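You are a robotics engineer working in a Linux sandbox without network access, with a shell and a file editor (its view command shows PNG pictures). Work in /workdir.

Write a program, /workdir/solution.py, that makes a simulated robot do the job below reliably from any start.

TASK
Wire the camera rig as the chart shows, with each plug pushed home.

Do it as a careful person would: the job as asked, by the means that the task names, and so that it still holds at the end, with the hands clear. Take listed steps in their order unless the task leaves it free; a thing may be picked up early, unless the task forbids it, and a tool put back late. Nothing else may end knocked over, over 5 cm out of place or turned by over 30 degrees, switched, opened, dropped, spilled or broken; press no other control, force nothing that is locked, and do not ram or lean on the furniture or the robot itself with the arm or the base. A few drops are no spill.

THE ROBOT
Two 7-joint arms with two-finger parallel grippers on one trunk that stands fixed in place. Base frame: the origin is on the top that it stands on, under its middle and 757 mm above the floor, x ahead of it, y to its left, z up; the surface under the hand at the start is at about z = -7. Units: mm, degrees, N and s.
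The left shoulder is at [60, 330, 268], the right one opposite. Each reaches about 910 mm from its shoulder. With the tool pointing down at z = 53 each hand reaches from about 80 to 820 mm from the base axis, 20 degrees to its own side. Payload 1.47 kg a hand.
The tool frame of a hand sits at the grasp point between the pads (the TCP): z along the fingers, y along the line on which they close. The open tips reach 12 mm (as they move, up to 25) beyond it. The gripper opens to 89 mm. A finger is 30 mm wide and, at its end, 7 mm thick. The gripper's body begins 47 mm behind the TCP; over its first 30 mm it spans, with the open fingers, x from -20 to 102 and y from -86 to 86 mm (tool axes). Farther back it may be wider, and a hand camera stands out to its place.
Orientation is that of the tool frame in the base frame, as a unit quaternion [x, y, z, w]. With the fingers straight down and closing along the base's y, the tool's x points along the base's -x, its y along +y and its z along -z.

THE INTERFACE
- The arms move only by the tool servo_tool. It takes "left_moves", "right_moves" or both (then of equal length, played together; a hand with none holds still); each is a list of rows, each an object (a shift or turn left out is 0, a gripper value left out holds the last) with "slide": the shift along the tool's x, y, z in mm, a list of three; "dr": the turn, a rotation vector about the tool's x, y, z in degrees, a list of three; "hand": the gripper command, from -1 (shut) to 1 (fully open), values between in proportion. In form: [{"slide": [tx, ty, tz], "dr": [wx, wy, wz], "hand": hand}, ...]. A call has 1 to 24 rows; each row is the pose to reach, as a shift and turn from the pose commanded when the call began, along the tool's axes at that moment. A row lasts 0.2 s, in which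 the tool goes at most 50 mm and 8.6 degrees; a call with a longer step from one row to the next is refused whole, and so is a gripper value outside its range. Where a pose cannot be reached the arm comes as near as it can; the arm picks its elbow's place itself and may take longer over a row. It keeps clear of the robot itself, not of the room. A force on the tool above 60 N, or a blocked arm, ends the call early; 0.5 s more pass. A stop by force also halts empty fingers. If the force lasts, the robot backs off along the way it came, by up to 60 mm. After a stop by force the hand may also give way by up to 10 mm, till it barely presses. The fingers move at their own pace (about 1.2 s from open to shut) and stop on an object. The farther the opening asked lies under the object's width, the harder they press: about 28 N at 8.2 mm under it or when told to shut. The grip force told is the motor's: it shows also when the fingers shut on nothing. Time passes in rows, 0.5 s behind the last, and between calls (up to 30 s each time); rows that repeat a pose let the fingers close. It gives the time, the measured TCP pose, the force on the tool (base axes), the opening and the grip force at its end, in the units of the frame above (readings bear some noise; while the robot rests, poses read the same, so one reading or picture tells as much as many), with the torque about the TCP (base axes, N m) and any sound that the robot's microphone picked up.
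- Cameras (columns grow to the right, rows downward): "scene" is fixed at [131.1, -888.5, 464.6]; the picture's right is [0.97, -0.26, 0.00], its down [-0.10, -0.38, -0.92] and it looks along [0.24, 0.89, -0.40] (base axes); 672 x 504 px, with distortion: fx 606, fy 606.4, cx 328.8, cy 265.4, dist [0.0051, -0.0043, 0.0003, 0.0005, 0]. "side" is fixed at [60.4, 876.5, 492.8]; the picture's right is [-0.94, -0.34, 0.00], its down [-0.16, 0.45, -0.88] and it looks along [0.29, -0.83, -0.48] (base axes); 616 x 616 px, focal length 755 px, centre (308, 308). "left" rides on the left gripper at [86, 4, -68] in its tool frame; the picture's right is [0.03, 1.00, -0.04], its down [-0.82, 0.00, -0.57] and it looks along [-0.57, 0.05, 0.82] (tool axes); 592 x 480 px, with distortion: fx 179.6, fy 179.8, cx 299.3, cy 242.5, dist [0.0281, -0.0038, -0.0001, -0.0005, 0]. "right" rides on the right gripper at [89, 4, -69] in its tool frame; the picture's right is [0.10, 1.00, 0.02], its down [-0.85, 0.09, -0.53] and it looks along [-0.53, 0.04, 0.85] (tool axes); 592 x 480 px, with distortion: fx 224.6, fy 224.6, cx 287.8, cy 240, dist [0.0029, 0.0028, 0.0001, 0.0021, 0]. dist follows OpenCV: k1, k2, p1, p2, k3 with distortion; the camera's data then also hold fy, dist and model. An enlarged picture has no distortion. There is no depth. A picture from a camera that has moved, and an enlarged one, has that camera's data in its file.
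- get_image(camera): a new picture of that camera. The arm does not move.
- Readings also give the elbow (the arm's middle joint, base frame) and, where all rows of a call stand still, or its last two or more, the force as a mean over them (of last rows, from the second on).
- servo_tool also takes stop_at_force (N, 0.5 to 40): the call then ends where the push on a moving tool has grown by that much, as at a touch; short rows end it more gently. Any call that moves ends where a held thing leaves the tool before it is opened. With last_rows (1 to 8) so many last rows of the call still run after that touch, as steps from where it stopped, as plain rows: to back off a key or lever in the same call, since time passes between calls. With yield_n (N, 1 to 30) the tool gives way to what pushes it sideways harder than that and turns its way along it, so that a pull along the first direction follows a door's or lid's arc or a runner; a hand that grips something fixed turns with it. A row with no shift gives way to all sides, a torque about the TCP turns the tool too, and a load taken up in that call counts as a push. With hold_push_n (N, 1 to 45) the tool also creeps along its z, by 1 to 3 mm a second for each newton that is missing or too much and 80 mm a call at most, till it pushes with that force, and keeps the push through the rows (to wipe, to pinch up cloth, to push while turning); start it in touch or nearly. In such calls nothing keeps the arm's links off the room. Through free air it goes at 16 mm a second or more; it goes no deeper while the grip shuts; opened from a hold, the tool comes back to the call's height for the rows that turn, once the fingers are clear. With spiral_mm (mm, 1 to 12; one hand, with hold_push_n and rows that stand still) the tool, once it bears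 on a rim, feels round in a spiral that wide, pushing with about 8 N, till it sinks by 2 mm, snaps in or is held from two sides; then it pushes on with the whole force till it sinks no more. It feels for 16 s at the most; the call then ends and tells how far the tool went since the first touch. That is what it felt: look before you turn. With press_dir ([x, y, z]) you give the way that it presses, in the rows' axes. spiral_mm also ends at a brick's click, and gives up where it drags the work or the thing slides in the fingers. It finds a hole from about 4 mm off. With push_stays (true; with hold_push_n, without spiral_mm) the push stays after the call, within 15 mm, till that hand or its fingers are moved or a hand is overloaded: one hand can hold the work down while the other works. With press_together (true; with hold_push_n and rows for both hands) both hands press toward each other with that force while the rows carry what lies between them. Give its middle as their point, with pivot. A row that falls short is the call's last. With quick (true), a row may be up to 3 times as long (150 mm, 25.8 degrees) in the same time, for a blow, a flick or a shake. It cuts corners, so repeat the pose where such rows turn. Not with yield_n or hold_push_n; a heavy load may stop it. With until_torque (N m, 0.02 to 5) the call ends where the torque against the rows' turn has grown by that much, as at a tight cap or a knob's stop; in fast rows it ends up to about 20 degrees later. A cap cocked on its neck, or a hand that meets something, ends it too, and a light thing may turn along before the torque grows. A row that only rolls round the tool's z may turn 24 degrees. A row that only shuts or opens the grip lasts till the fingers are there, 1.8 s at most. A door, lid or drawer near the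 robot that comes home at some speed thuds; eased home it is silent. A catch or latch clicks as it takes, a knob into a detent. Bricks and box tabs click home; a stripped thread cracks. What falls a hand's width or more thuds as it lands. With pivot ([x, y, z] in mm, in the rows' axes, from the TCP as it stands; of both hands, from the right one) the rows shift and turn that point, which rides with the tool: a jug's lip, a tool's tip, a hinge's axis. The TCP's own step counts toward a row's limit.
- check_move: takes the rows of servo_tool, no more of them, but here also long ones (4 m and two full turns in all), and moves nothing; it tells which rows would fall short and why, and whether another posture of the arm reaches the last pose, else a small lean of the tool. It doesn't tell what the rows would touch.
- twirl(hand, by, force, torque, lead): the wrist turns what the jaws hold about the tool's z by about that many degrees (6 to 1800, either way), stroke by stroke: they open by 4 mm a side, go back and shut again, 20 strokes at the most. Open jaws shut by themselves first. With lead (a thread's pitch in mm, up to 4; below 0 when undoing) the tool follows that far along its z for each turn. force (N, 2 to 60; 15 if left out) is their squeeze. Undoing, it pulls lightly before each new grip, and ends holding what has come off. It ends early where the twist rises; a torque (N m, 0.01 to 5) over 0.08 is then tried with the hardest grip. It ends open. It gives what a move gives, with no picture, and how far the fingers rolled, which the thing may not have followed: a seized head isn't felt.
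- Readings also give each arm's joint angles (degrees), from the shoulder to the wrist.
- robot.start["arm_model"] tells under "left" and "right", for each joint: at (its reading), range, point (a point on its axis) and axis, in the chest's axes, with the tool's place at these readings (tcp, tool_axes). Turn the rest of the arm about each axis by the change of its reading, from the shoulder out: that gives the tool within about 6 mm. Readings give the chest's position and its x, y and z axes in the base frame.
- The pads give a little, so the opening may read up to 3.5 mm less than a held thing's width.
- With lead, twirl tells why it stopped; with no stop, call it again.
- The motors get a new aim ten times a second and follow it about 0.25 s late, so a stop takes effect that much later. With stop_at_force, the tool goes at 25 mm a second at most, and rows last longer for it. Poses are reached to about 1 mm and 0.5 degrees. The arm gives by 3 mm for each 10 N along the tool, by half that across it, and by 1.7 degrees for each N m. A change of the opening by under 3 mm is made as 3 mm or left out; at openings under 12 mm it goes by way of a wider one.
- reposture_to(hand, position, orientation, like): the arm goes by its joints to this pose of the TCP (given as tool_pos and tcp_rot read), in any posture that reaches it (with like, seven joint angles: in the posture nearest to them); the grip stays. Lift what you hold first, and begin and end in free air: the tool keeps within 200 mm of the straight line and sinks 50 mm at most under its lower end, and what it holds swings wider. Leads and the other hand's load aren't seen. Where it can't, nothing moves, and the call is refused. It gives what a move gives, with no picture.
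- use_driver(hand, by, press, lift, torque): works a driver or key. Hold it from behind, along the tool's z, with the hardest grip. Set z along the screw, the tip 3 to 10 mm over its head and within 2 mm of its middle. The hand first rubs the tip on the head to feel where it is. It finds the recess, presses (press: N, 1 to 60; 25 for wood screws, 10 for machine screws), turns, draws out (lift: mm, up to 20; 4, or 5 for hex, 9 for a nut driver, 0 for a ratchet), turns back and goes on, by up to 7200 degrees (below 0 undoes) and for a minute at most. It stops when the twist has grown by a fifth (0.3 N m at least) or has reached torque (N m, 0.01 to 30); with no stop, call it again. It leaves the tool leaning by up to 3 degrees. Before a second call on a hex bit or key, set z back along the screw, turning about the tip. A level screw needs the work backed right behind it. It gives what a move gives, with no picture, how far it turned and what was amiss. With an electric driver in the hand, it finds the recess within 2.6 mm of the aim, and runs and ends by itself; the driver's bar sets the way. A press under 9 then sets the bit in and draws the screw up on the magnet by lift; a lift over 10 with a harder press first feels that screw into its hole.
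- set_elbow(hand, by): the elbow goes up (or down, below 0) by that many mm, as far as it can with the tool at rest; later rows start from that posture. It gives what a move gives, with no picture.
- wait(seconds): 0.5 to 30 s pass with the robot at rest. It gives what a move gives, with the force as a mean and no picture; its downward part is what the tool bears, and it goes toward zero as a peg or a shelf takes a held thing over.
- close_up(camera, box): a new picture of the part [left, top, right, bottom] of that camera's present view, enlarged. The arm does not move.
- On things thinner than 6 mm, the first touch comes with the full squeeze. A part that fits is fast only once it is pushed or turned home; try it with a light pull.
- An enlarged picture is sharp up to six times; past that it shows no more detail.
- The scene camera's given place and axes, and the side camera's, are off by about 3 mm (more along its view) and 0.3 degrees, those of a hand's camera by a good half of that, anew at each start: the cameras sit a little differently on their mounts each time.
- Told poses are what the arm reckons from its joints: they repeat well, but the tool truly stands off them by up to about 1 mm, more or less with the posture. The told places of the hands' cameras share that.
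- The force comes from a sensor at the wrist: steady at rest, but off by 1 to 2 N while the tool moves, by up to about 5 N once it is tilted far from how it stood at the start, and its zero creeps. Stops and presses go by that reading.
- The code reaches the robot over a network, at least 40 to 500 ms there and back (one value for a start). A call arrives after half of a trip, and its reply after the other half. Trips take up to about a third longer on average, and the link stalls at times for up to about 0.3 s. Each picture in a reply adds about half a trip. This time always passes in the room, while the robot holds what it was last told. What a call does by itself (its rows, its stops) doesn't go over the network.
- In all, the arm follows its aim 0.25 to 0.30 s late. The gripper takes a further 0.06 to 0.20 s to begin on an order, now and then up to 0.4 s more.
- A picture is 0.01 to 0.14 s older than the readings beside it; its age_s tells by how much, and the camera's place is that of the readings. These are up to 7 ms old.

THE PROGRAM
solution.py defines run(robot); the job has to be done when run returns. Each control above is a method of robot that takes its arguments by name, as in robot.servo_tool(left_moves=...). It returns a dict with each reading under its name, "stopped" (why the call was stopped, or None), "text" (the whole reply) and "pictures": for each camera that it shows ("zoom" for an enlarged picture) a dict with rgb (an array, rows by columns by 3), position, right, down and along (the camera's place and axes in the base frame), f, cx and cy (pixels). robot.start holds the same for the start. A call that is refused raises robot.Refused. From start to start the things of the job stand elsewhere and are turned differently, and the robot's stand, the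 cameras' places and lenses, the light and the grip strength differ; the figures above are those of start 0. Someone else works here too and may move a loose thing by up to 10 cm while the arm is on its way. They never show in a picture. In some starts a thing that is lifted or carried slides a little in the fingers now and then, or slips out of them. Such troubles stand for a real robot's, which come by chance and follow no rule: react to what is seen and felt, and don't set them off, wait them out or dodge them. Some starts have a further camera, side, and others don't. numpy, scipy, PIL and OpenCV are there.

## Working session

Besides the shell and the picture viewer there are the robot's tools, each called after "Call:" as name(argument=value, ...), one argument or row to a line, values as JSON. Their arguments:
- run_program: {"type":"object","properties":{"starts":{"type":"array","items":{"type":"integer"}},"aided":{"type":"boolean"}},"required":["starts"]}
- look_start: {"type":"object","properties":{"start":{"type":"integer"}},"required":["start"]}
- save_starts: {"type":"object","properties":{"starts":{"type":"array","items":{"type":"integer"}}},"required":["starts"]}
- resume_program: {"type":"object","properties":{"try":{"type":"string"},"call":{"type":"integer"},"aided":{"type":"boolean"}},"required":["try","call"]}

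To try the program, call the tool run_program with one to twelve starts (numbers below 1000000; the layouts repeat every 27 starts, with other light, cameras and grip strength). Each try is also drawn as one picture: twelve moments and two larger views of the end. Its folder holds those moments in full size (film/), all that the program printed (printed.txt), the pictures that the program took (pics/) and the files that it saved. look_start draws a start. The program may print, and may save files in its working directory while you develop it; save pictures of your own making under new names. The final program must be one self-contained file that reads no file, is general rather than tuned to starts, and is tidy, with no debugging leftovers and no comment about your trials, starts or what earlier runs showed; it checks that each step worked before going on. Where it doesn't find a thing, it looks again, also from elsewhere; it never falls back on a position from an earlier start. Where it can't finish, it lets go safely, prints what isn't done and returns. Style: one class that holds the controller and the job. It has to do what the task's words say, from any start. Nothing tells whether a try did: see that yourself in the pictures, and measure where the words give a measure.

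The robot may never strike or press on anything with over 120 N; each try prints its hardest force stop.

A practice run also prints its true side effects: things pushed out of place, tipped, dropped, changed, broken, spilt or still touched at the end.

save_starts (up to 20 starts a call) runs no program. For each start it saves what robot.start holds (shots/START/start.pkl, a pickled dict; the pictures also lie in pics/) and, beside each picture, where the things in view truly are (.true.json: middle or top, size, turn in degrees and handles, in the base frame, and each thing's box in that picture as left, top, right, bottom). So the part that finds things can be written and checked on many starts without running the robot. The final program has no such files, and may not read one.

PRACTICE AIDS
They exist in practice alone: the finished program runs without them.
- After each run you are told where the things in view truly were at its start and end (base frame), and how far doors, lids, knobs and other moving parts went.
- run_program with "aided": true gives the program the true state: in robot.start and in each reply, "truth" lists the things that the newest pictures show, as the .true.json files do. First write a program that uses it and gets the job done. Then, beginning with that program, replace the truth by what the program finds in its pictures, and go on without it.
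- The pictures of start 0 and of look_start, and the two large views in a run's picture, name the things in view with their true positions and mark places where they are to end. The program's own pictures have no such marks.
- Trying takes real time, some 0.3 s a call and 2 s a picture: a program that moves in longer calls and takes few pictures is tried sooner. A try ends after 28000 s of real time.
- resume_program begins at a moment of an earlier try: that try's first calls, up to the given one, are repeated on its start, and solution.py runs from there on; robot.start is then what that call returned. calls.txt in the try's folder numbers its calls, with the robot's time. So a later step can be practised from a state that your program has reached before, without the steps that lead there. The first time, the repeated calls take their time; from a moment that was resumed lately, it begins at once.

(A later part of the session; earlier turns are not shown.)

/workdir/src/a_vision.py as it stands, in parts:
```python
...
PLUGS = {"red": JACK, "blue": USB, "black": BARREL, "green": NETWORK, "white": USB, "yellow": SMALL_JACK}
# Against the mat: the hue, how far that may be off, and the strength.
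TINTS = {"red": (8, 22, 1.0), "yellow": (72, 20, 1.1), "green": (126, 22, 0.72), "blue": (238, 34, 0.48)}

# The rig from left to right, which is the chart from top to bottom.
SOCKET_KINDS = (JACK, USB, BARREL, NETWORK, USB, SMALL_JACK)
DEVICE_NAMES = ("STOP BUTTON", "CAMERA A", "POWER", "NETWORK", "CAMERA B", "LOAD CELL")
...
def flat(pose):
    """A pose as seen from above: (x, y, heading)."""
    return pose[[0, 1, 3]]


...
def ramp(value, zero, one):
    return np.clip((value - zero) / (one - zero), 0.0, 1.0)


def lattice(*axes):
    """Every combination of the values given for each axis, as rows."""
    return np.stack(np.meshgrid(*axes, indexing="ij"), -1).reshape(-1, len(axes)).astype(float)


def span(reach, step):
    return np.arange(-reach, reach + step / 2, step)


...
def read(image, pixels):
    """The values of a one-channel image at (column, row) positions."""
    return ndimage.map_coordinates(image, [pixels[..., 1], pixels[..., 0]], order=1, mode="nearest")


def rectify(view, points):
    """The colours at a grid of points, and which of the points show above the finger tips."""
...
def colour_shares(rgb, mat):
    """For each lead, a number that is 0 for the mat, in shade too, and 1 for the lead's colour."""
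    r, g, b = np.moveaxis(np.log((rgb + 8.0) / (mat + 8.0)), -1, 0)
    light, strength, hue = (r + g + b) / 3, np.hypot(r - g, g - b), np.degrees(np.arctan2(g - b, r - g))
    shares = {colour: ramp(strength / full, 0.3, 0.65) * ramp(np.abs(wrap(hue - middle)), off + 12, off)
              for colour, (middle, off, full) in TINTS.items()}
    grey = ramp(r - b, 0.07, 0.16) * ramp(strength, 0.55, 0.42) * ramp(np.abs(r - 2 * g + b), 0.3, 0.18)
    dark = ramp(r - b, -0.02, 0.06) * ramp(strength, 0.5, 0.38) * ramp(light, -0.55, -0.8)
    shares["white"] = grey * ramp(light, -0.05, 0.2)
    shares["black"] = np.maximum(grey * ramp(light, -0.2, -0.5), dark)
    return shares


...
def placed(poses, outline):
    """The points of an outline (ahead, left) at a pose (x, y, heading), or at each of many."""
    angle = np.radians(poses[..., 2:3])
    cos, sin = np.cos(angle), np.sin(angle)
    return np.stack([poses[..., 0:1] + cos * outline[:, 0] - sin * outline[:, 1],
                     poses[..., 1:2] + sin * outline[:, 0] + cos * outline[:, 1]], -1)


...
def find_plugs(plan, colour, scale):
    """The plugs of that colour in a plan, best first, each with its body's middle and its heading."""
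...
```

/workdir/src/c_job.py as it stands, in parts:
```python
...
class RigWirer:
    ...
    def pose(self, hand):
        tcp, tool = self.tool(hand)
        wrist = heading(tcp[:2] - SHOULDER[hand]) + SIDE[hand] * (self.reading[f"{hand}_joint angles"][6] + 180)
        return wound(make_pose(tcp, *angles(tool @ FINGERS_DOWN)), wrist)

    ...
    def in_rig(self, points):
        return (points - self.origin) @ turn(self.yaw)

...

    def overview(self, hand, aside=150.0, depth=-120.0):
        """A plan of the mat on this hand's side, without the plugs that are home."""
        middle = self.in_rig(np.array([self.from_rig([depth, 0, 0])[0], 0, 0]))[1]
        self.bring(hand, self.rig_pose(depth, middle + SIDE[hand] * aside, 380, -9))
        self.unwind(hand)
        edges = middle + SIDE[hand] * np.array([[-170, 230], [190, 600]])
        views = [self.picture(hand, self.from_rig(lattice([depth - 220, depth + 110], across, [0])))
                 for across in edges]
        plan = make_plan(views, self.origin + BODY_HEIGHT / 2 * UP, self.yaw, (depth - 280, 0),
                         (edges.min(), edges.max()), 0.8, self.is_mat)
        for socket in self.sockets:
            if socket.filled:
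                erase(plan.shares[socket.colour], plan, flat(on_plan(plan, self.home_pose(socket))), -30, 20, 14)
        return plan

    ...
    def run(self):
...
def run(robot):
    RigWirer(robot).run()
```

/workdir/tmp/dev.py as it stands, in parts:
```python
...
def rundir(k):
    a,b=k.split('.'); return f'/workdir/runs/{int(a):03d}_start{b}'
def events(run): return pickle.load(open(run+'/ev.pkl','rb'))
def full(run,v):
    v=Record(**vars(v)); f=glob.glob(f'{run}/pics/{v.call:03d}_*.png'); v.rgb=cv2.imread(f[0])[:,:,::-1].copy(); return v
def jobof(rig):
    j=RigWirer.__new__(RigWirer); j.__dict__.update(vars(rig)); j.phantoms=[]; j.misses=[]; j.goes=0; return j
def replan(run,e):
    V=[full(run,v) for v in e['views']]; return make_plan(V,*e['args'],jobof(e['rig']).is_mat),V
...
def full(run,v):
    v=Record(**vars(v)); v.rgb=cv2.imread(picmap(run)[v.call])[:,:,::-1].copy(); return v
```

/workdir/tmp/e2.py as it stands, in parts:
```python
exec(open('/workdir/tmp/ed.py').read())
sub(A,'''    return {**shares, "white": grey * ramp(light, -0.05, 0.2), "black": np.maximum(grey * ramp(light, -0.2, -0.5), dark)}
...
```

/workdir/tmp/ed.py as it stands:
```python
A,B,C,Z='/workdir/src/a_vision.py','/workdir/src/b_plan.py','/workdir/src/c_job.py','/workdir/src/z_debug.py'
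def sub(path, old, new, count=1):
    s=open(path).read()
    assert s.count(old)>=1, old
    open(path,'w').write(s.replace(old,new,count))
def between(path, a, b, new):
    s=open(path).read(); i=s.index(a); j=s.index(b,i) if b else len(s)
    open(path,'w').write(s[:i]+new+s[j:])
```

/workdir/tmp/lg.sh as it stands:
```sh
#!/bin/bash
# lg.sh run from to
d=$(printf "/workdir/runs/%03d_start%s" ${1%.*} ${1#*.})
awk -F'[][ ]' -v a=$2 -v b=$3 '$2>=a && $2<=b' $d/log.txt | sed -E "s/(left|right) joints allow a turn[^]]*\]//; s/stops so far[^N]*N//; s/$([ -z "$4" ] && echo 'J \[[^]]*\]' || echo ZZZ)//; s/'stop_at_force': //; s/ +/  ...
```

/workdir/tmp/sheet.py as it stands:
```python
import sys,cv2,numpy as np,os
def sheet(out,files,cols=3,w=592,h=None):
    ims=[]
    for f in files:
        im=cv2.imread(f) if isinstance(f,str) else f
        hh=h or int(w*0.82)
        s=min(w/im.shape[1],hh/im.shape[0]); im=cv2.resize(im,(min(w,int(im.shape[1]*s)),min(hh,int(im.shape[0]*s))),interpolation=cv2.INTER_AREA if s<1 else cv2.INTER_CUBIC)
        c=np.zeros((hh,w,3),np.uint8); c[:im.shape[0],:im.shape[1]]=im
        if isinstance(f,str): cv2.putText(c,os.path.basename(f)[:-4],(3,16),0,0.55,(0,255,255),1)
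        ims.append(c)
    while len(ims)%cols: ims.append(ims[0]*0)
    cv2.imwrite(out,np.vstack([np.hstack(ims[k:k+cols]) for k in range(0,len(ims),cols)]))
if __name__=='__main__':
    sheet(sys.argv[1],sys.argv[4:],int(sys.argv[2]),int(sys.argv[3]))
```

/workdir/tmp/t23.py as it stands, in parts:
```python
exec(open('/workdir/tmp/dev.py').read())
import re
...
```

View /workdir/tmp/a.png

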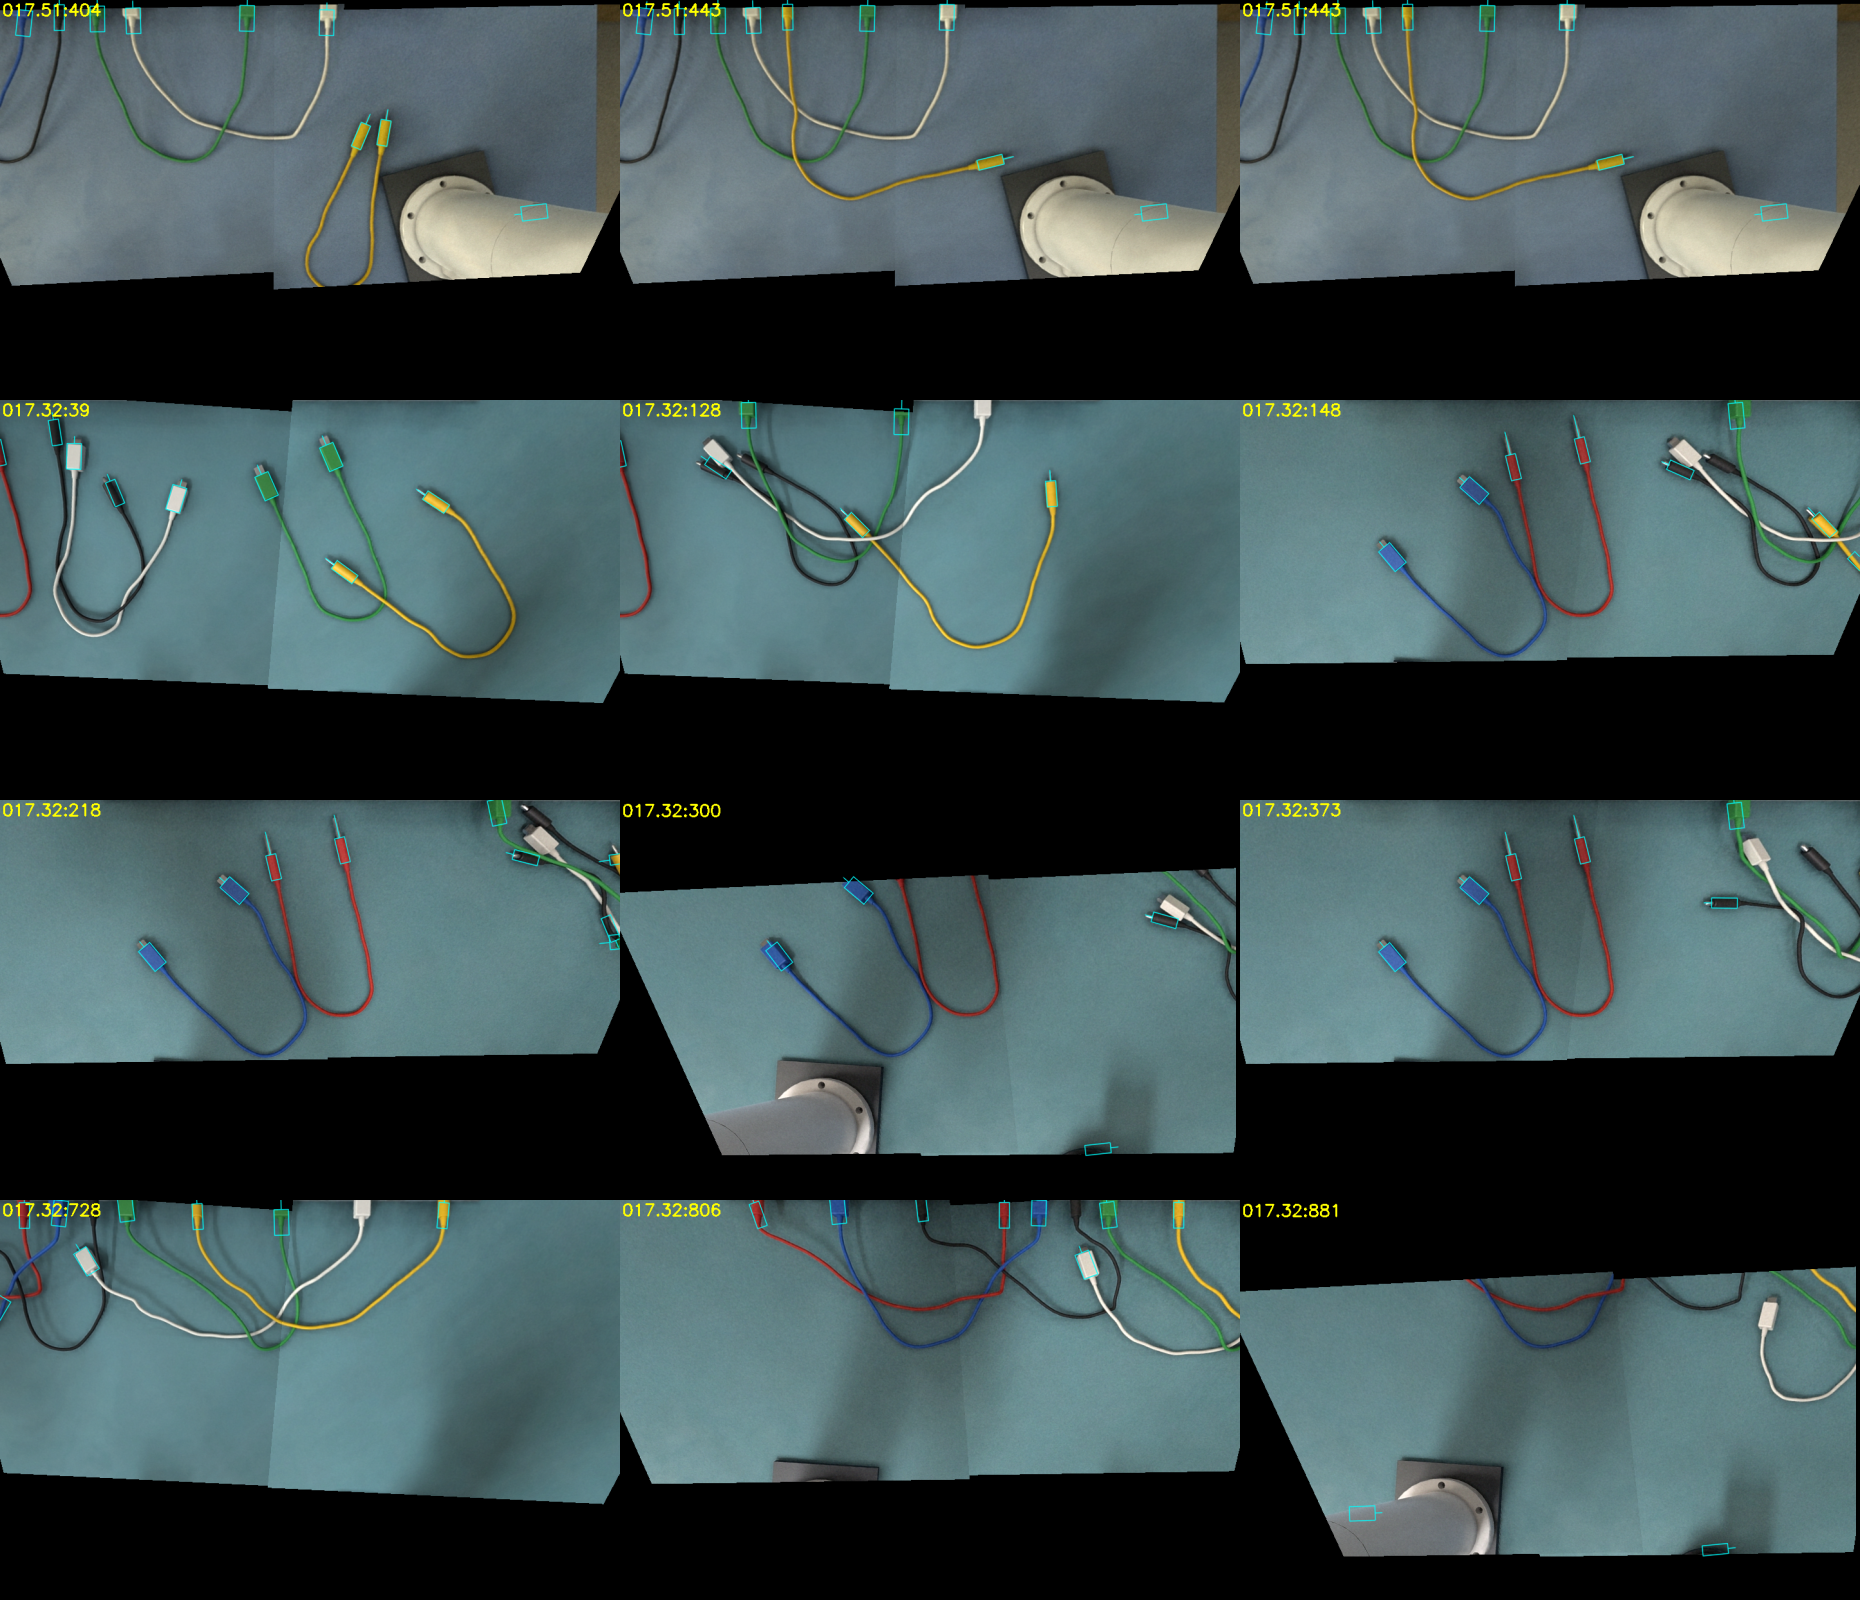

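```bash
cd /workdir && grep -c reposture runs/017*/calls.txt | tr '\n' ' '; sed -n 12,49p tmp/dev.py; cat > tmp/t30.py <<'E'
exec(open('/workdir/tmp/dev.py').read())
from multiprocessing import Pool
def one(run):
    E=events(run); out={c:[] for c in PLUGS}; M=[]; S={c:[] for c in PLUGS}
    for e in [e for e in E if e['tag']=='plan' and e['where']=='overview'][:5]:
        plan,V=replan(run,e)
        for c in PLUGS:
            for p in find_plugs(plan,c,e['rig'].scale)[:2]:
                if jobof(e['rig']).in_rig(p.pose[:3])[0]>-35 or p.pose[0]<150: continue
                pts=np.c_[placed(flat(p.pose),lattice(span(12,2),span(3,1.5))),np.full(65,p.pose[2])][None]
                ring=np.c_[placed(flat(p.pose),lattice(np.arange(-50,0,4),span(40,4))),np.full(13*21,p.pose[2])][None]
                for v in V:
                    col,seen=rectify(v,pts); m,s2=rectify(v,ring)
                    if seen.all() and s2.mean()>.7:
                        mat=np.median(m[s2],0); r,g,b=np.median(np.log((col[0]+8)/(mat+8)),0)
                        out[c].append([r-g,g-b,(r+g+b)/3]); M.append(mat); S[c].append(p.score)
    s=run[5:].ljust(12)+str(np.median(M,0).astype(int)).ljust(14)
    for c in PLUGS:
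        if out[c]:
            a=np.median(out[c],0); s+=f" {c[:3]} {np.degrees(np.arctan2(a[1],a[0])):4.0f} {np.hypot(*a[:2]):.2f} {a[2]:5.2f} {np.median(S[c]):.2f}|"
        else: s+=' '*26
    return s
R={}
for r in sorted(glob.glob('runs/0*_start*')):
    if os.path.exists(r+'/ev.pkl') and r[5:8] in('008','009','010','012','016','017'): R[r.split('start')[1]]=r
with Pool(4) as p: print('\n'.join(p.map(one,list(R.values()))))
E
python tmp/t30.py
```

```text
runs/017_start32/calls.txt:6 runs/017_start33/calls.txt:4 runs/017_start34/calls.txt:2 runs/017_start35/calls.txt:2 runs/017_start37/calls.txt:0 runs/017_start39/calls.txt:1 runs/017_start40/calls.txt:0 runs/017_start41/calls.txt:2 runs/017_start43/calls.txt:2 runs/017_start51/calls.txt:4 runs/017_start52/calls.txt:1 runs/017_start54/calls.txt:1     im=np.clip(plan.rgb[:,:,::-1]*(110/plan.rgb.mean()),0,255).astype(np.uint8).copy()
    if labels:
        im=np.clip(sum(plan.shares[c][...,None]*np.array(BGR[c]) for c in BGR)+40*plan.seen[...,None],0,255).astype(np.uint8).copy()
    for p in plugs:
        k=PLUGS[p.colour]; w=k.width/2
        o=np.array([[16+k.pin,0],[16,0],[16,w],[-16,w],[-16,-w],[16,-w],[16,0]])
        q=cells(plan,placed(flat(p.pose)[None],o))[0]
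        cv2.polylines(im,[(q*16).astype(np.int32)],False,(255,255,0),1,cv2.LINE_AA,4)
    return im
def drawplan(plan,plugs=(),views=None):
    if views is None:
        im=np.clip(sum(plan.shares[c][...,None]*np.array(BGR[c]) for c in BGR)+30,0,255).astype(np.uint8).copy()
    else:
        im=np.zeros(plan.points.shape,np.uint8)
        for v in views:
            c,s=rectify(v,plan.points)
            if s.any(): im[s]=np.clip(c[s][:,::-1]*(110/c[s].mean()),0,255)
    for p in plugs:
        k=PLUGS[p.colour]; w=k.width/2
        o=np.array([[16+k.pin,0],[16,0],[16,w],[-16,w],[-16,-w],[16,-w],[16,0]])
        q=cells(plan,placed(flat(p.pose)[None],o))[0]
        cv2.polylines(im,[(q*16).astype(np.int32)],False,(255,255,0),1,cv2.LINE_AA,4)
    return im
def drawfit(v,kind,scale,f,text='',crop=None):
    im=np.clip(v.rgb[:,:,::-1]*min(2.2,90/v.rgb.mean()),0,255).astype(np.uint8).copy()
    P,N=plug_outline(v,kind,scale,f.pose[:3],turn(*f.pose[3:])); Q=project(v,f.pose[:3]+P@turn(*f.pose[3:]).T)
    for q in Q: cv2.circle(im,tuple(int(a) for a in (q*16)),12,(0,255,255),-1,cv2.LINE_AA,4)
    if crop:
        c=Q.mean(0); r=int(np.abs(Q-c).max()*crop); im=cv2.resize(cv2.getRectSubPix(im,(2*r,2*r),(float(c[0]),float(c[1]))),(400,400))
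    for k,t in enumerate(text.split('\n')): cv2.putText(im,t,(3,28+30*k),0,0.95,(255,255,255),2)
    return im
def rundir(k):
    a,b=k.split('.'); return f'/workdir/runs/{int(a):03d}_start{b}'
def events(run): return pickle.load(open(run+'/ev.pkl','rb'))
def full(run,v):
    v=Record(**vars(v)); f=glob.glob(f'{run}/pics/{v.call:03d}_*.png'); v.rgb=cv2.imread(f[0])[:,:,::-1].copy(); return v
def jobof(rig):
    j=RigWirer.__new__(RigWirer); j.__dict__.update(vars(rig)); j.phantoms=[]; j.misses=[]; j.goes=0; return j
008_start0  [77 77 84]     red   10 1.11 -0.18 1.34| blu -132 0.51 -0.17 1.20| bla   47 0.22 -0.50 1.21| gre  125 0.90 -0.30 1.31| whi   44 0.25  0.54 1.15| yel   78 1.67 -0.09 1.24|
008_start1  [ 97 112 116]  red    4 1.32 -0.57 1.34| blu -133 0.52 -0.33 1.30| bla   39 0.16 -0.89 1.19| gre  128 0.94 -0.36 1.11| whi   44 0.26  0.33 1.32| yel   70 1.47  0.05 1.33|
009_start2  [64 80 91]     red   10 1.21 -0.37 1.31| blu -124 0.48 -0.24 1.15| bla   32 0.24 -0.64 1.31| gre  124 0.88 -0.35 1.33| whi   37 0.28  0.46 1.28| yel   73 1.49 -0.13 1.34|
008_start3  [ 84  98 105]  red   10 1.08 -0.55 1.33| blu -127 0.50 -0.46 1.28| bla   43 0.22 -1.00 1.26| gre  127 0.89 -0.57 1.20| whi   47 0.24  0.27 1.28| yel   74 1.31 -0.20 1.31|
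009_start4  [ 80 102 109]  red   16 1.15 -0.43 1.34| blu -111 0.50 -0.32 1.33| bla   25 0.26 -0.86 1.28| gre  128 0.80 -0.41 1.15| whi   30 0.29  0.43 1.17| yel   74 1.48 -0.17 1.33|
009_start5  [66 81 91]     red    3 1.32 -0.66 1.08| blu -131 0.49 -0.22 1.24| bla   34 0.23 -1.02 1.17| gre  123 0.93 -0.40 1.25| whi   39 0.28  0.46 1.30| yel   70 1.28  0.02 1.31|
009_start6  [75 84 91]     red    9 1.10 -0.47 1.33| blu -136 0.49 -0.23 1.33| bla   46 0.25 -0.79 1.26| gre  123 0.95 -0.47 1.27| whi   47 0.28  0.43 1.33| yel   73 1.26  0.02 1.16|
009_start7  [65 77 86]     red    7 1.14 -0.33 1.34| blu -125 0.46 -0.25 1.32| bla   23 0.23 -0.60 0.92| gre  123 0.71 -0.24 1.17| whi   30 0.27  0.55 1.26| yel   70 1.20  0.06 1.33|
009_start8  [ 72  86 101]  red    3 1.06 -0.27 1.33| blu -136 0.42 -0.22 1.34| bla   43 0.18 -0.87 1.27| gre  126 0.85 -0.33 1.20| whi   52 0.24  0.50 1.32| yel   72 1.21 -0.04 1.30|
010_start10 [ 90 104 105]  red   -3 1.07 -0.45 1.33| blu -136 0.49 -0.36 1.13| bla   29 0.16 -0.89 1.28| gre  123 0.73 -0.30 1.26| whi   35 0.19  0.39 1.26| yel   66 0.86  0.04 1.27|
012_start11 [77 90 85]     red    5 1.05 -0.58 1.34| blu -120 0.47 -0.39 1.11| bla   29 0.18 -1.07 1.24| gre  125 0.59 -0.33 1.32| whi   29 0.21  0.32 1.31| yel   72 1.10 -0.11 1.30|
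010_start12 [108 127 149]  red   17 1.14 -0.78 1.32| blu -129 0.48 -0.46 1.17| bla   47 0.24 -1.05 1.22| gre  126 0.93 -0.54 1.05| whi   55 0.30  0.25 1.27| yel   77 1.52 -0.29 1.32|
010_start13 [67 78 81]     red    7 1.07 -0.40 1.31| blu -138 0.49 -0.13 1.16| bla   30 0.22 -0.86 1.19| gre  123 0.70 -0.31 1.32| whi   32 0.25  0.42 1.30|                          
010_start14 [78 87 91]     red    1 0.99 -0.33 1.27| blu -125 0.52 -0.33 1.34| bla   21 0.14 -0.92 1.22| gre  126 0.66 -0.34 1.24| whi   23 0.18  0.45 1.34| yel   67 0.90  0.05 1.23|
012_start9  [ 78 104 111]  red   -2 1.18 -0.37 1.30| blu -127 0.58 -0.42 1.08| bla    8 0.23 -0.97 1.24| gre  121 0.68 -0.33 1.20| whi   19 0.25  0.38 1.35| yel   65 1.06 -0.09 1.33|
012_start15 [ 83  98 110]  red   15 1.15 -0.49 1.34| blu -123 0.50 -0.37 1.13| bla   41 0.22 -0.96 1.27| gre  128 0.86 -0.39 1.16| whi   46 0.26  0.39 1.18| yel   75 1.39 -0.11 1.33|
016_start16 [ 83  98 115]  red   15 1.00 -0.54 1.33| blu -123 0.41 -0.41 1.12| bla   58 0.18 -0.89 1.18| gre  125 0.77 -0.47 1.16| whi   49 0.24  0.31 1.30| yel   72 1.01  0.01 1.32|
012_start17 [ 78 101 102]  red   15 1.23 -0.55 1.30| blu -115 0.60 -0.38 1.18| bla   16 0.24 -0.81 1.27| gre  129 0.84 -0.47 1.31| whi   27 0.28  0.34 1.30| yel   74 1.55 -0.22 1.23|
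012_start18 [107 118 138]  red   14 1.13 -0.49 1.33| blu -121 0.43 -0.33 1.29| bla   44 0.21 -0.89 1.26| gre  123 0.80 -0.43 1.34| whi   47 0.29  0.32 1.34| yel   73 1.25 -0.12 1.34|
016_start19 [ 78  92 100]  red   12 1.21 -0.55 1.29| blu -122 0.52 -0.34 1.12| bla   31 0.22 -0.93 1.24| gre  127 0.90 -0.45 1.25| whi   36 0.25  0.38 1.30| yel   73 1.35 -0.07 1.34|
016_start20 [ 66  89 105]  red   22 1.12 -0.40 1.33| blu -130 0.41 -0.38 1.28| bla   45 0.27 -1.05 1.23| gre  121 0.84 -0.42 1.34| whi   51 0.30  0.30 1.27| yel   72 1.15 -0.01 1.31|
016_start21 [ 86 107 111]  red    9 1.07 -0.44 1.34| blu -121 0.41 -0.28 1.15| bla   30 0.19 -0.74 1.16| gre  124 0.70 -0.34 1.32| whi   40 0.24  0.43 1.31| yel   69 0.99  0.13 1.33|
016_start22 [74 84 94]     red   16 0.98 -0.34 1.34| blu -131 0.41 -0.27 1.13| bla   59 0.23 -0.92 1.19| gre  123 0.78 -0.31 1.34| whi   57 0.27  0.50 1.30| yel   74 1.12  0.09 1.32|
016_start23 [69 88 95]     red   -3 1.18 -0.34 1.33| blu -123 0.46 -0.38 1.16| bla   14 0.25 -0.99 1.26| gre  119 0.77 -0.41 1.33| whi   22 0.28  0.39 1.32| yel   65 1.11 -0.05 1.29|
016_start24 [ 84  91 105]  red   -2 1.24 -0.46 1.33| blu -143 0.58 -0.34 1.12| bla   43 0.17 -0.97 1.18| gre  124 0.93 -0.37 1.14| whi   41 0.24  0.45 1.19| yel   71 1.18  0.17 1.32|
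016_start25 [68 85 94]     red    6 1.09 -0.30 1.32| blu -118 0.47 -0.25 1.17| bla   20 0.20 -0.75 1.24| gre  124 0.70 -0.32 1.33| whi   30 0.23  0.53 1.17| yel   70 1.14  0.09 1.32|
016_start26 [ 83 100 101]  red    3 0.98 -0.22 1.24| blu -118 0.44 -0.34 1.35| bla   17 0.22 -0.89 1.24| gre  118 0.59 -0.26 1.33| whi   22 0.25  0.45 1.32| yel   66 1.05  0.01 1.31|
017_start32 [47 67 69]     red    2 1.31 -0.53 1.06| blu -112 0.49 -0.10 1.22| bla   10 0.26 -0.91 0.97| gre  121 0.72 -0.30 1.21| whi   17 0.31  0.59 0.99| yel   63 1.14  0.21 1.31|
017_start33 [65 75 83]     red   25 1.16 -0.44 1.33| blu -114 0.39 -0.19 1.27| bla   44 0.26 -0.72 1.28| gre  128 0.86 -0.30 1.30| whi   50 0.28  0.52 1.27| yel   76 1.38  0.10 1.13|
017_start34 [ 85  94 112]  red   18 1.00 -0.48 1.33| blu -122 0.42 -0.39 1.33| bla   49 0.21 -0.83 1.14| gre  128 0.74 -0.38 1.16| whi   50 0.24  0.34 1.33| yel   74 1.12 -0.11 1.33|
017_start35 [ 93 103 112]  red    7 1.02 -0.46 1.32| blu -133 0.44 -0.44 1.34| bla   42 0.20 -1.04 1.22| gre  126 0.89 -0.49 1.20| whi   50 0.25  0.35 1.34| yel   74 1.32 -0.18 1.30|
017_start37 [115 125 125]  red   11 1.05 -0.65 1.33| blu -129 0.49 -0.40 1.14| bla   38 0.20 -1.05 1.24| gre  125 0.71 -0.31 1.26| whi   45 0.23  0.35 1.30| yel   72 1.00  0.01 1.31|
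017_start39 [71 91 93]     red   19 1.13 -0.45 1.33| blu -112 0.53 -0.23 1.12| bla   17 0.19 -0.72 1.27| gre  130 0.67 -0.27 1.23| whi   28 0.22  0.48 1.24| yel   74 1.17  0.01 1.28|
017_start40 [67 84 92]     red    8 1.02 -0.28 1.32| blu -128 0.49 -0.14 1.24| bla   23 0.18 -0.72 1.24| gre  126 0.67 -0.24 1.33| whi   30 0.21  0.48 1.27|                          
017_start41 [ 69  89 100]  red    2 1.07 -0.23 1.25| blu -127 0.47 -0.16 1.27| bla   22 0.23 -0.77 1.16| gre  121 0.77 -0.22 1.26| whi   31 0.25  0.64 1.23| yel   66 1.02  0.35 1.19|
017_start43 [61 79 80]     red    2 1.14 -0.28 1.33| blu -127 0.57 -0.28 1.06| bla   18 0.18 -0.74 1.24| gre  127 0.82 -0.34 1.15| whi   29 0.22  0.50 1.30| yel   71 1.23 -0.04 1.32|
017_start51 [75 86 90]     red   31 1.20 -0.49 1.30| blu -116 0.43 -0.24 1.10| bla   53 0.22 -0.84 1.26| gre  129 0.80 -0.28 1.16| whi   55 0.29  0.46 1.19| yel   79 1.46  0.08 1.32|
017_start52 [ 80  96 101]  red    8 1.23 -0.43 1.32| blu -130 0.50 -0.38 1.18| bla   40 0.25 -0.86 1.27| gre  123 0.93 -0.48 1.33| whi   45 0.29  0.37 1.29| yel   74 1.57 -0.21 1.32|
017_start54 [69 83 87]     red    5 0.96 -0.25 1.34| blu -137 0.50 -0.27 1.20| bla   45 0.17 -0.50 1.22| gre  124 0.80 -0.32 1.34| whi   36 0.21  0.49 1.17| yel   73 1.23 -0.06 1.30|
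```

```bash
cd /workdir && python tmp/t30.py | awk '{print $1}' >/dev/null; cat > tmp/e3.py <<'E'
exec(open('/workdir/tmp/ed.py').read())
sub(A,'"red": (8, 22, 1.0), "yellow": (72, 20, 1.1), "green": (126, 22, 0.72), "blue": (238, 34, 0.48)','"red": (13, 26, 1.0), "yellow": (72, 18, 1.1), "green": (126, 22, 0.72), "blue": (235, 34, 0.48)')
sub(A,'''    grey = ramp(r - b, 0.07, 0.16) * ramp(strength, 0.55, 0.42) * ramp(np.abs(r - 2 * g + b), 0.3, 0.18)
''','''    off_grey = strength * np.abs(np.sin(np.radians(hue - GREY_HUE)))
    grey = ramp(r - b, 0.07, 0.16) * ramp(strength, 0.55, 0.42) * ramp(off_grey, 0.23, 0.15)
''')
sub(A,'''
# The rig from left''','''GREY_HUE = 32.0

# The rig from left''')
E
python tmp/e3.py; python tmp/show.py a 3 620 330 017.32:128l,148l,218l,300l,373l,806l,881l,988l,884k 017.51:39l,200l 017.33:39l; cat > tmp/t31.py <<'E'
exec(open('/workdir/tmp/dev.py').read())
run=rundir('17.32')
for e in [e for e in events(run) if e['tag']=='plan' and e['where']=='overview' and 720<e['call']<900]:
    plan,V=replan(run,e); print(e['call'],[round(p.score,2) for p in find_plugs(plan,'white',e['rig'].scale)],end=' ')
E
python tmp/t31.py
```

```text
728 [1.28, 1.0] 751 [1.21, 1.01] 755 [1.24] 768 [1.2, 1.0] 772 [1.3] 776 [1.06] 780 [0.88] 784 [1.07] 788 [1.06] 802 [1.29, 1.01] 806 [1.19] 831 [1.27, 1.0] 835 [1.17] 850 [1.18, 1.01] 854 [1.26] 869 [1.17, 1.01] 873 [1.21] 877 [1.22, 1.04] 881 [1.24, 0.88] 
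```

View /workdir/tmp/a.png

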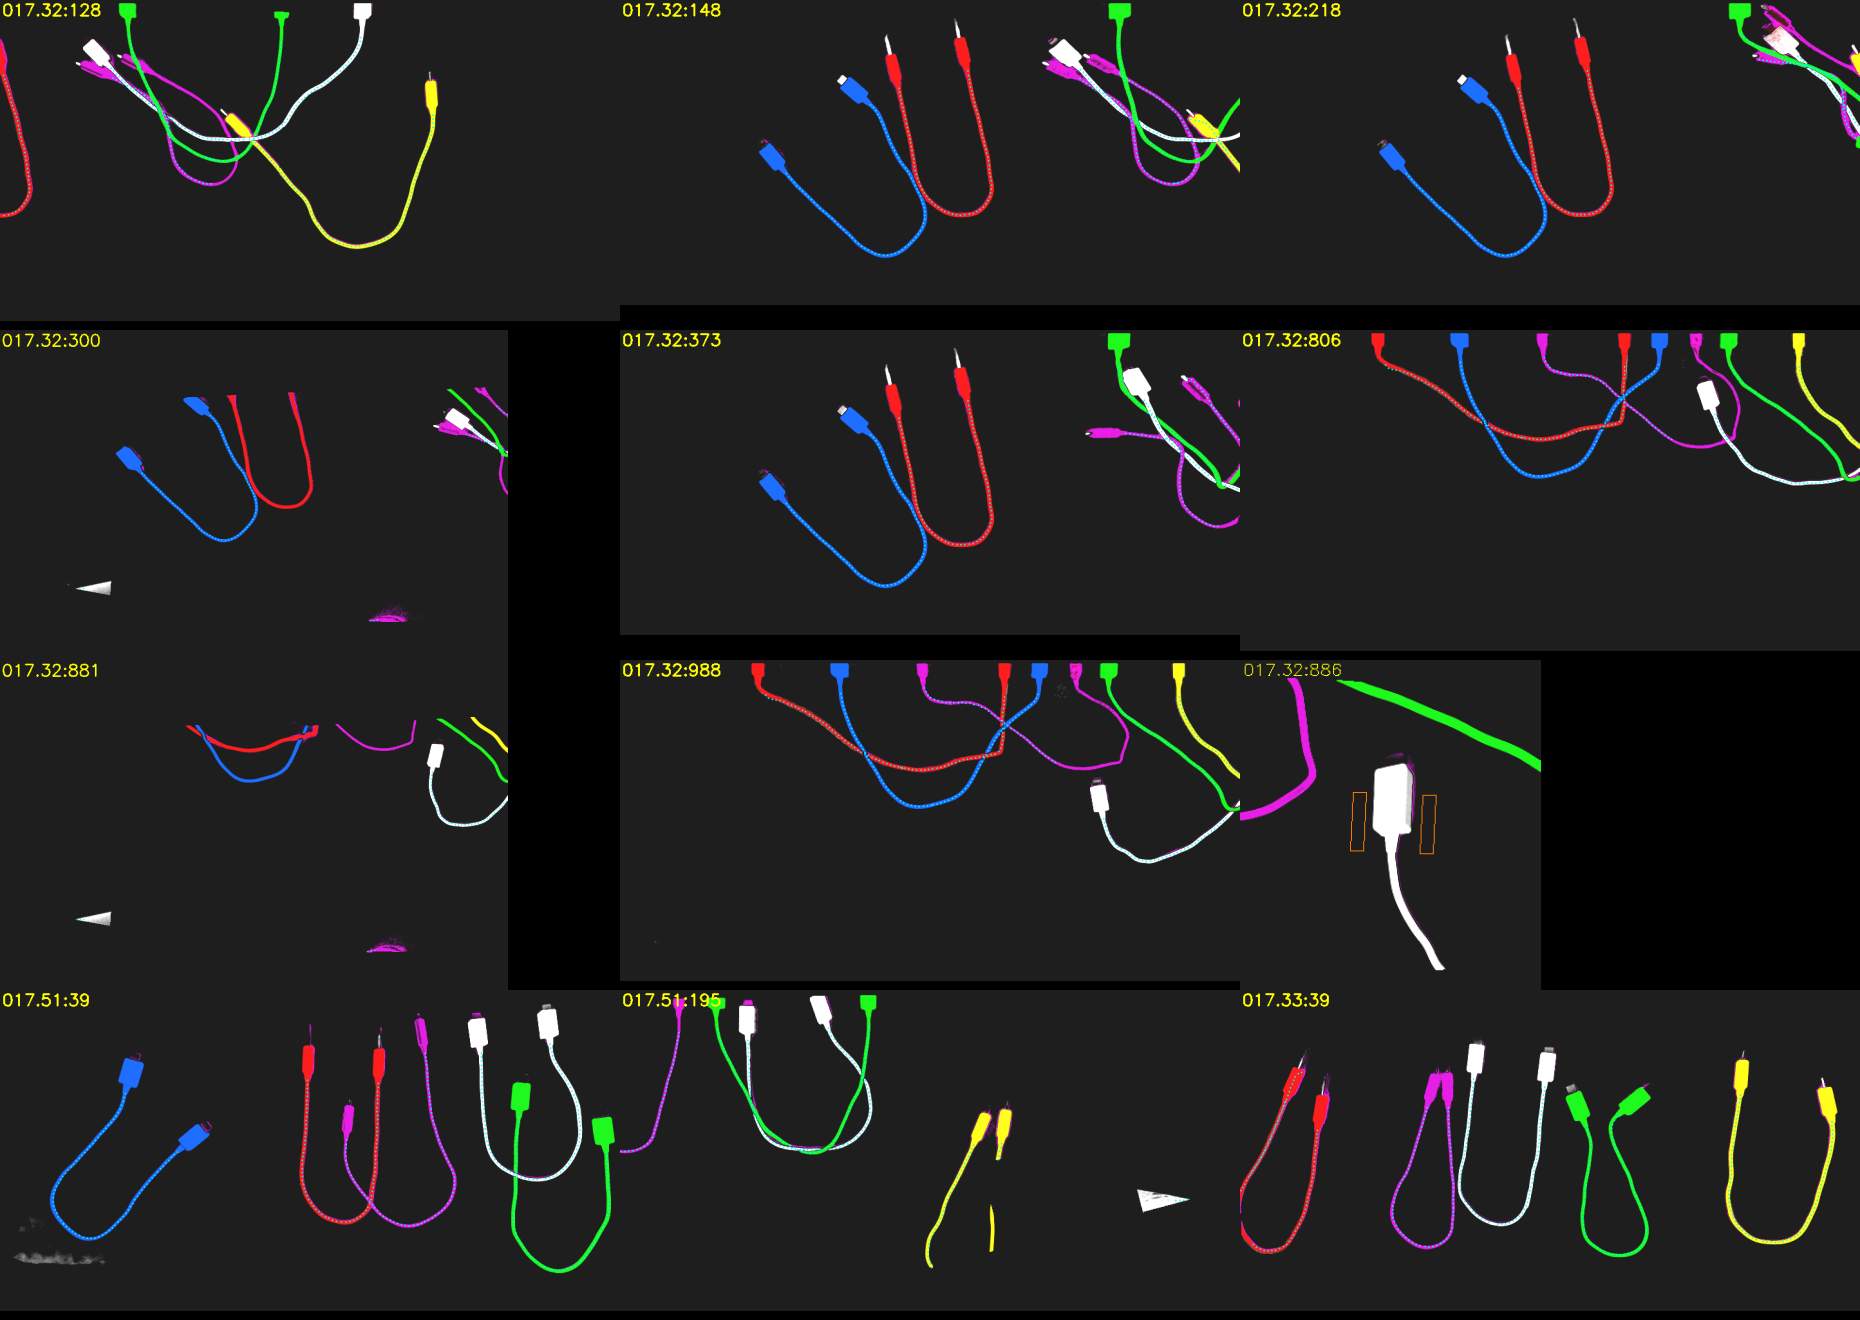

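```bash
cd /workdir && for r in "728 748" "806 828" "881 895" "932 947" "988 1002" "1007 1021" "1130 1145"; do tmp/lg.sh 17.32 $r | grep -v "free_place\|search\|plug_in" | awk '/close_look \{/{p=1} p' | cut -c1-170; echo; done
```

```text
[733 1540] < close_look {colour=white pose=[411.9 61.5 3.6 36.8 -13.9 -1.1]}
[733 1540] landing 105 [-30. 0. 0.] 9.0
[735 1542] . l 1 [359.0 124.5 143.2] F [0.2 -0.7 -0.1] w 26.7 0.0 
[736 1544] . l 7 [383.8 41.9 44.7] F [0.0 -0.7 -0.3] w 26.7 0.0 
[737 1547] . l 9 {4.0} [384.4 40.7 23.3] F [0.4 -0.7 0.0] w 26.7 0.1 
[738 1549] . l 7 {10.0} [407.3 58.7 22.3] F [-2.7 -0.7 -0.8] w 26.4 0.1 
[739 1551] . l 1 [408.6 58.3 23.7] F [0.7 -2.2 0.2] w 17.5 28.0 
[739 1551] < grip True
[739 1551] < fetch {hand=left grip=[408.3 58.8 23. 36.8 -13.9 0. ] part=body direct=True roll=0.00 back_out=27.00 behind=0 drag=False cost=0.48 slide=30.00 middle=[ 9.3 0
[740 1552] . l 3 {6.0} [388.2 43.2 27.6] F [3.0 -0.3 0.3] w 17.5 27.9 
[741 1558] . l 11 {10.0} [404.9 -27.3 68.2] F [0.0 3.2 -0.7] w 17.5 27.8 stopped in row 10 FORCE
[742 1561] . l 4 {10.0} [407.7 -33.5 45.2] F [-0.2 7.5 0.6] w 17.5 28.1 
[742 1561] < carry True
[743 1561] fit look_in_hand [15.4 -0.3 2.8 0.4 1.9 0.9] 0.39 true None
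[743 1561] < look_in_hand None
[743 1561] < insert False
[743 1561] > lay_down [left [371.4 -0.8 18.4 5.2 0. 0. ] [388.2 43.2 27.6 36.8 -13.8 -0.3]]
[744 1567] . l 8 {10.0} [371.3 -4.7 31.1] F [0.4 -0.6 0.2] w 17.5 28.0 
[744 1567] < carry True
[745 1568] . l 4 {10.0} [371.6 -5.1 22.6] F [-0.9 0.5 4.4] w 17.5 28.3 
[746 1570] . l 1 [371.6 -5.0 22.9] F [0.2 -0.6 0.1] w 37.6 0.1 
[747 1576] . l 13 {np.float64(6.0)} [371.6 -4.1 139.6] F [0.4 -0.5 -0.3] w 37.6 0.1 
[748 1580] . l 17 [278.9 590.6 278.2] F [0.6 -0.7 0.0] w 37.6 0.1 

[810 1703] < close_look {colour=white pose=[409.6 22.2 1.5 19.6 -9. -5.4]}
[810 1703] landing 83 [-25. 0. 0.] 9.0
[812 1705] . l 1 [373.9 95.4 141.9] F [0.3 -0.7 -0.1] w 27.7 0.1 
[813 1707] . l 6 [380.2 11.5 42.2] F [0.0 -0.4 -0.7] w 27.7 0.1 
[814 1710] . l 9 {4.0} [380.3 11.4 21.1] F [0.7 0.2 0.3] w 27.7 0.0 
[815 1712] . l 6 {10.0} [404.2 20.5 21.0] F [0.3 -0.6 0.0] w 27.7 0.1 
[816 1713] . l 1 [404.1 20.5 21.1] F [0.3 -0.4 0.3] w 18.2 27.8 
[816 1713] < grip True
[816 1713] < fetch {hand=left grip=[403.8 20.2 20.6 19.6 -9. 0. ] part=body direct=True roll=0.00 back_out=27.00 behind=0 drag=False cost=0.48 slide=25.00 middle=[ 8.7 -0
[817 1715] . l 3 {6.0} [378.1 10.5 25.2] F [0.6 -0.1 -0.3] w 18.2 27.5 
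[818 1720] . l 8 {10.0} [405.7 -20.6 68.5] F [1.0 3.4 -1.2] w 18.2 27.6 stopped in row 6 FORCE
[819 1722] . l 4 {10.0} [408.4 -22.0 67.6] F [0.9 4.3 -1.8] w 18.2 28.1 stopped in row 3 FORCE
[820 1723] . l 4 {10.0} [410.3 -23.0 67.2] F [0.8 4.8 -1.5] w 18.2 28.3 stopped in row 3 FORCE
[820 1723] < carry False
[820 1723] < insert False
[820 1723] > lay_down [left [334.1 -62.6 18.4 2. 0. 0. ] [378.1 10.5 25.2 19.5 -8.7 -0.1]]
[821 1725] . l 9 {10.0} [399.8 -20.3 68.9] F [1.2 3.7 -1.5] w 18.2 27.9 stopped in row 3 FORCE
[822 1727] . l 8 {10.0} [392.5 -18.4 68.8] F [1.9 4.5 -1.4] w 18.2 27.6 stopped in row 3 FORCE
[823 1729] . l 8 {10.0} [386.8 -16.5 68.1] F [2.3 3.9 -1.3] w 18.2 28.1 stopped in row 3 FORCE
[823 1729] < carry False
[824 1732] . l 6 {10.0} [377.3 8.2 38.0] F [0.4 -0.6 0.0] w 18.2 28.0 
[824 1732] < carry True
[825 1734] . l 5 {10.0} [377.2 7.6 22.8] F [0.1 -0.8 -0.2] w 18.2 27.9 
[826 1736] . l 1 [377.1 7.9 22.8] F [0.5 0.1 -0.1] w 37.3 0.1 
[827 1741] . l 13 {np.float64(6.0)} [380.0 9.1 142.9] F [-0.1 -0.1 -0.2] w 37.6 0.0 
[828 1745] . l 16 [280.7 589.9 281.6] F [0.6 -0.5 0.2] w 37.6 0.0 

[886 1877] < close_look {colour=white pose=[350. -55.4 3.2 -10.2 0.2 -24. ]}
[886 1877] landing 24 [0. 0. 0.] 9.0
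[888 1880] . r 1 [332.5 -132.4 145.2] F [-0.1 -0.3 0.6] w 29.7 0.1 
[889 1883] . r 7 [341.3 -53.5 42.3] F [-0.1 -0.6 0.4] w 29.7 0.0 
[890 1885] . r 9 {4.0} [340.6 -53.9 20.8] F [-0.2 -0.4 0.5] w 29.7 0.1 
[891 1887] . r 1 [340.6 -53.8 21.0] F [-0.2 -0.6 0.8] w 20.5 28.3 
[892 1888] . r 1 [340.6 -53.8 20.9] F [-0.4 -0.2 0.6] w 30.0 0.1 
[893 1894] . r 14 {np.float64(6.0)} [340.6 -54.5 142.8] F [0.0 -0.4 0.4] w 30.0 0.1 
[893 1894] < grip False
[893 1894] < fetch None
[893 1894] > wire [black]
[893 1894] > wire [red]
[893 1894] > wire [blue]
[893 1894] > wire [yellow]
[894 1897] . r 10 [491.2 -362.8 141.8] F [-0.4 -0.7 0.4] w 30.0 0.0 
[895 1897] fit gap [-0.3 0.5 -0. -0.8 -0.1 -0.1] 0.54 true None
[895 1897] < gap 0.27

[937 1970] < close_look {colour=white pose=[355.5 -52.8 2.3 -9.9 0.6 -22.8]}
[937 1970] landing 26 [-25. -0. 0.] 9.0
[939 1972] . r 1 [340.2 -130.8 142.7] F [-0.7 -0.5 0.1] w 30.0 0.1 
[940 1974] . r 7 [321.9 -46.5 41.7] F [-0.2 -0.6 0.4] w 30.0 0.1 
[941 1977] . r 9 {4.0} [321.5 -46.8 20.5] F [-0.3 -0.3 0.6] w 30.0 0.0 
[942 1979] . r 6 {10.0} [347.2 -51.4 20.1] F [-0.6 -0.4 0.3] w 30.0 0.0 
[943 1980] . r 1 [347.2 -51.3 20.1] F [-0.5 -0.5 0.4] w 20.8 27.6 
[944 1981] . r 1 [347.2 -51.3 20.1] F [-0.4 -0.6 0.3] w 29.0 0.1 
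[945 1987] . r 14 {np.float64(6.0)} [346.7 -51.4 142.9] F [-0.5 -0.4 0.1] w 29.0 0.0 
[945 1987] < grip False
[945 1987] < fetch None
[946 1989] . r 7 [383.3 -148.4 371.7] F [-0.1 -0.4 0.2] w 29.0 0.1 

[993 2088] < close_look {colour=white pose=[319.8 2.1 3.3 13.3 -1.9 -25.5]}
[993 2088] landing 52 [0. 0. 0.] 9.0
[995 2091] . r 1 [290.9 75.2 142.7] F [-0.2 -0.3 0.5] w 30.0 0.2 
[996 2093] . r 7 [311.7 0.3 43.2] F [0.0 -0.7 0.7] w 30.0 0.0 
[997 2096] . r 9 {4.0} [311.2 0.5 22.0] F [-0.4 -0.5 0.9] w 30.0 0.1 
[998 2097] . r 1 [311.2 0.5 22.1] F [0.0 -0.2 0.7] w 20.8 28.3 
[999 2098] . r 1 [311.2 0.5 22.0] F [-0.4 -0.6 0.5] w 30.4 0.0 
[1000 2104] . r 14 {np.float64(6.0)} [311.6 -0.2 142.5] F [0.1 -0.3 0.3] w 30.4 0.0 
[1000 2104] < grip False
[1000 2104] < fetch None
[1001 2106] . r 8 [383.0 -151.0 371.8] F [0.0 -0.2 0.4] w 30.4 0.0 

[1011 2120] < close_look {colour=white pose=[320.3 2.3 3.3 13.3 -2.3 -17.5]}
[1011 2120] landing 56 [-30. -0. 0.] 9.0
[1013 2122] . l 1 [289.0 80.3 142.4] F [0.2 -0.6 0.4] w 29.7 0.1 
[1014 2124] . l 7 [283.6 -6.5 43.6] F [0.0 -0.8 0.3] w 29.7 0.1 
[1015 2127] . l 9 {4.0} [282.8 -6.2 21.4] F [0.6 -0.6 0.2] w 29.7 0.1 
[1016 2130] . l 7 {10.0} [311.7 1.3 21.2] F [0.4 -0.7 0.0] w 29.7 0.1 
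[1017 2131] . l 1 [311.7 1.2 21.2] F [0.7 -0.6 0.3] w 20.8 27.9 
[1018 2133] . l 1 [311.7 1.2 21.2] F [0.6 -0.8 0.3] w 29.0 0.2 
[1019 2138] . l 14 {np.float64(6.0)} [312.7 2.1 142.5] F [0.1 -0.6 0.0] w 29.0 0.0 
[1019 2138] < grip False
[1019 2138] < fetch None
[1020 2143] . l 16 [279.1 589.0 278.8] F [0.4 -0.6 0.3] w 29.0 0.2 
[1021 2147] . r 13 [384.3 -150.2 372.6] F [-0.1 -0.6 0.4] w 30.4 0.0 

[1134 2379] < close_look {colour=white pose=[414.1 30.2 1.7 8.8 -2.8 -15.7]}
[1134 2379] landing 39 [-20. -0. 0.] 9.0
[1136 2382] . l 1 [393.0 107.5 142.1] F [0.5 -1.0 0.4] w 29.0 0.2 
[1137 2384] . l 7 [386.1 25.4 42.9] F [0.7 -0.6 0.2] w 29.0 0.1 
[1138 2387] . l 10 {4.0} [386.2 26.2 19.8] F [0.3 -0.8 0.9] w 29.0 0.2 stopped in row 10 FORCE
[1139 2389] . l 5 {10.0} [406.1 29.3 19.7] F [-0.1 -0.8 1.1] w 29.0 0.1 
[1140 2390] . l 1 [406.1 29.3 20.0] F [-0.3 -0.8 1.6] w 20.1 27.8 
[1141 2391] . l 1 [406.0 29.4 19.8] F [-0.1 -0.7 0.7] w 28.7 0.1 
[1142 2397] . l 14 {np.float64(6.0)} [406.5 29.5 142.2] F [-0.1 -1.0 0.3] w 28.7 0.0 
[1142 2397] < grip False
[1142 2397] < fetch None
[1143 2401] . l 16 [281.0 590.9 281.6] F [0.9 -1.2 0.5] w 28.7 0.1 
[1144 2405] . r 13 [382.0 -151.0 372.5] F [-0.2 -0.5 0.3] w 38.0 0.1 
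```

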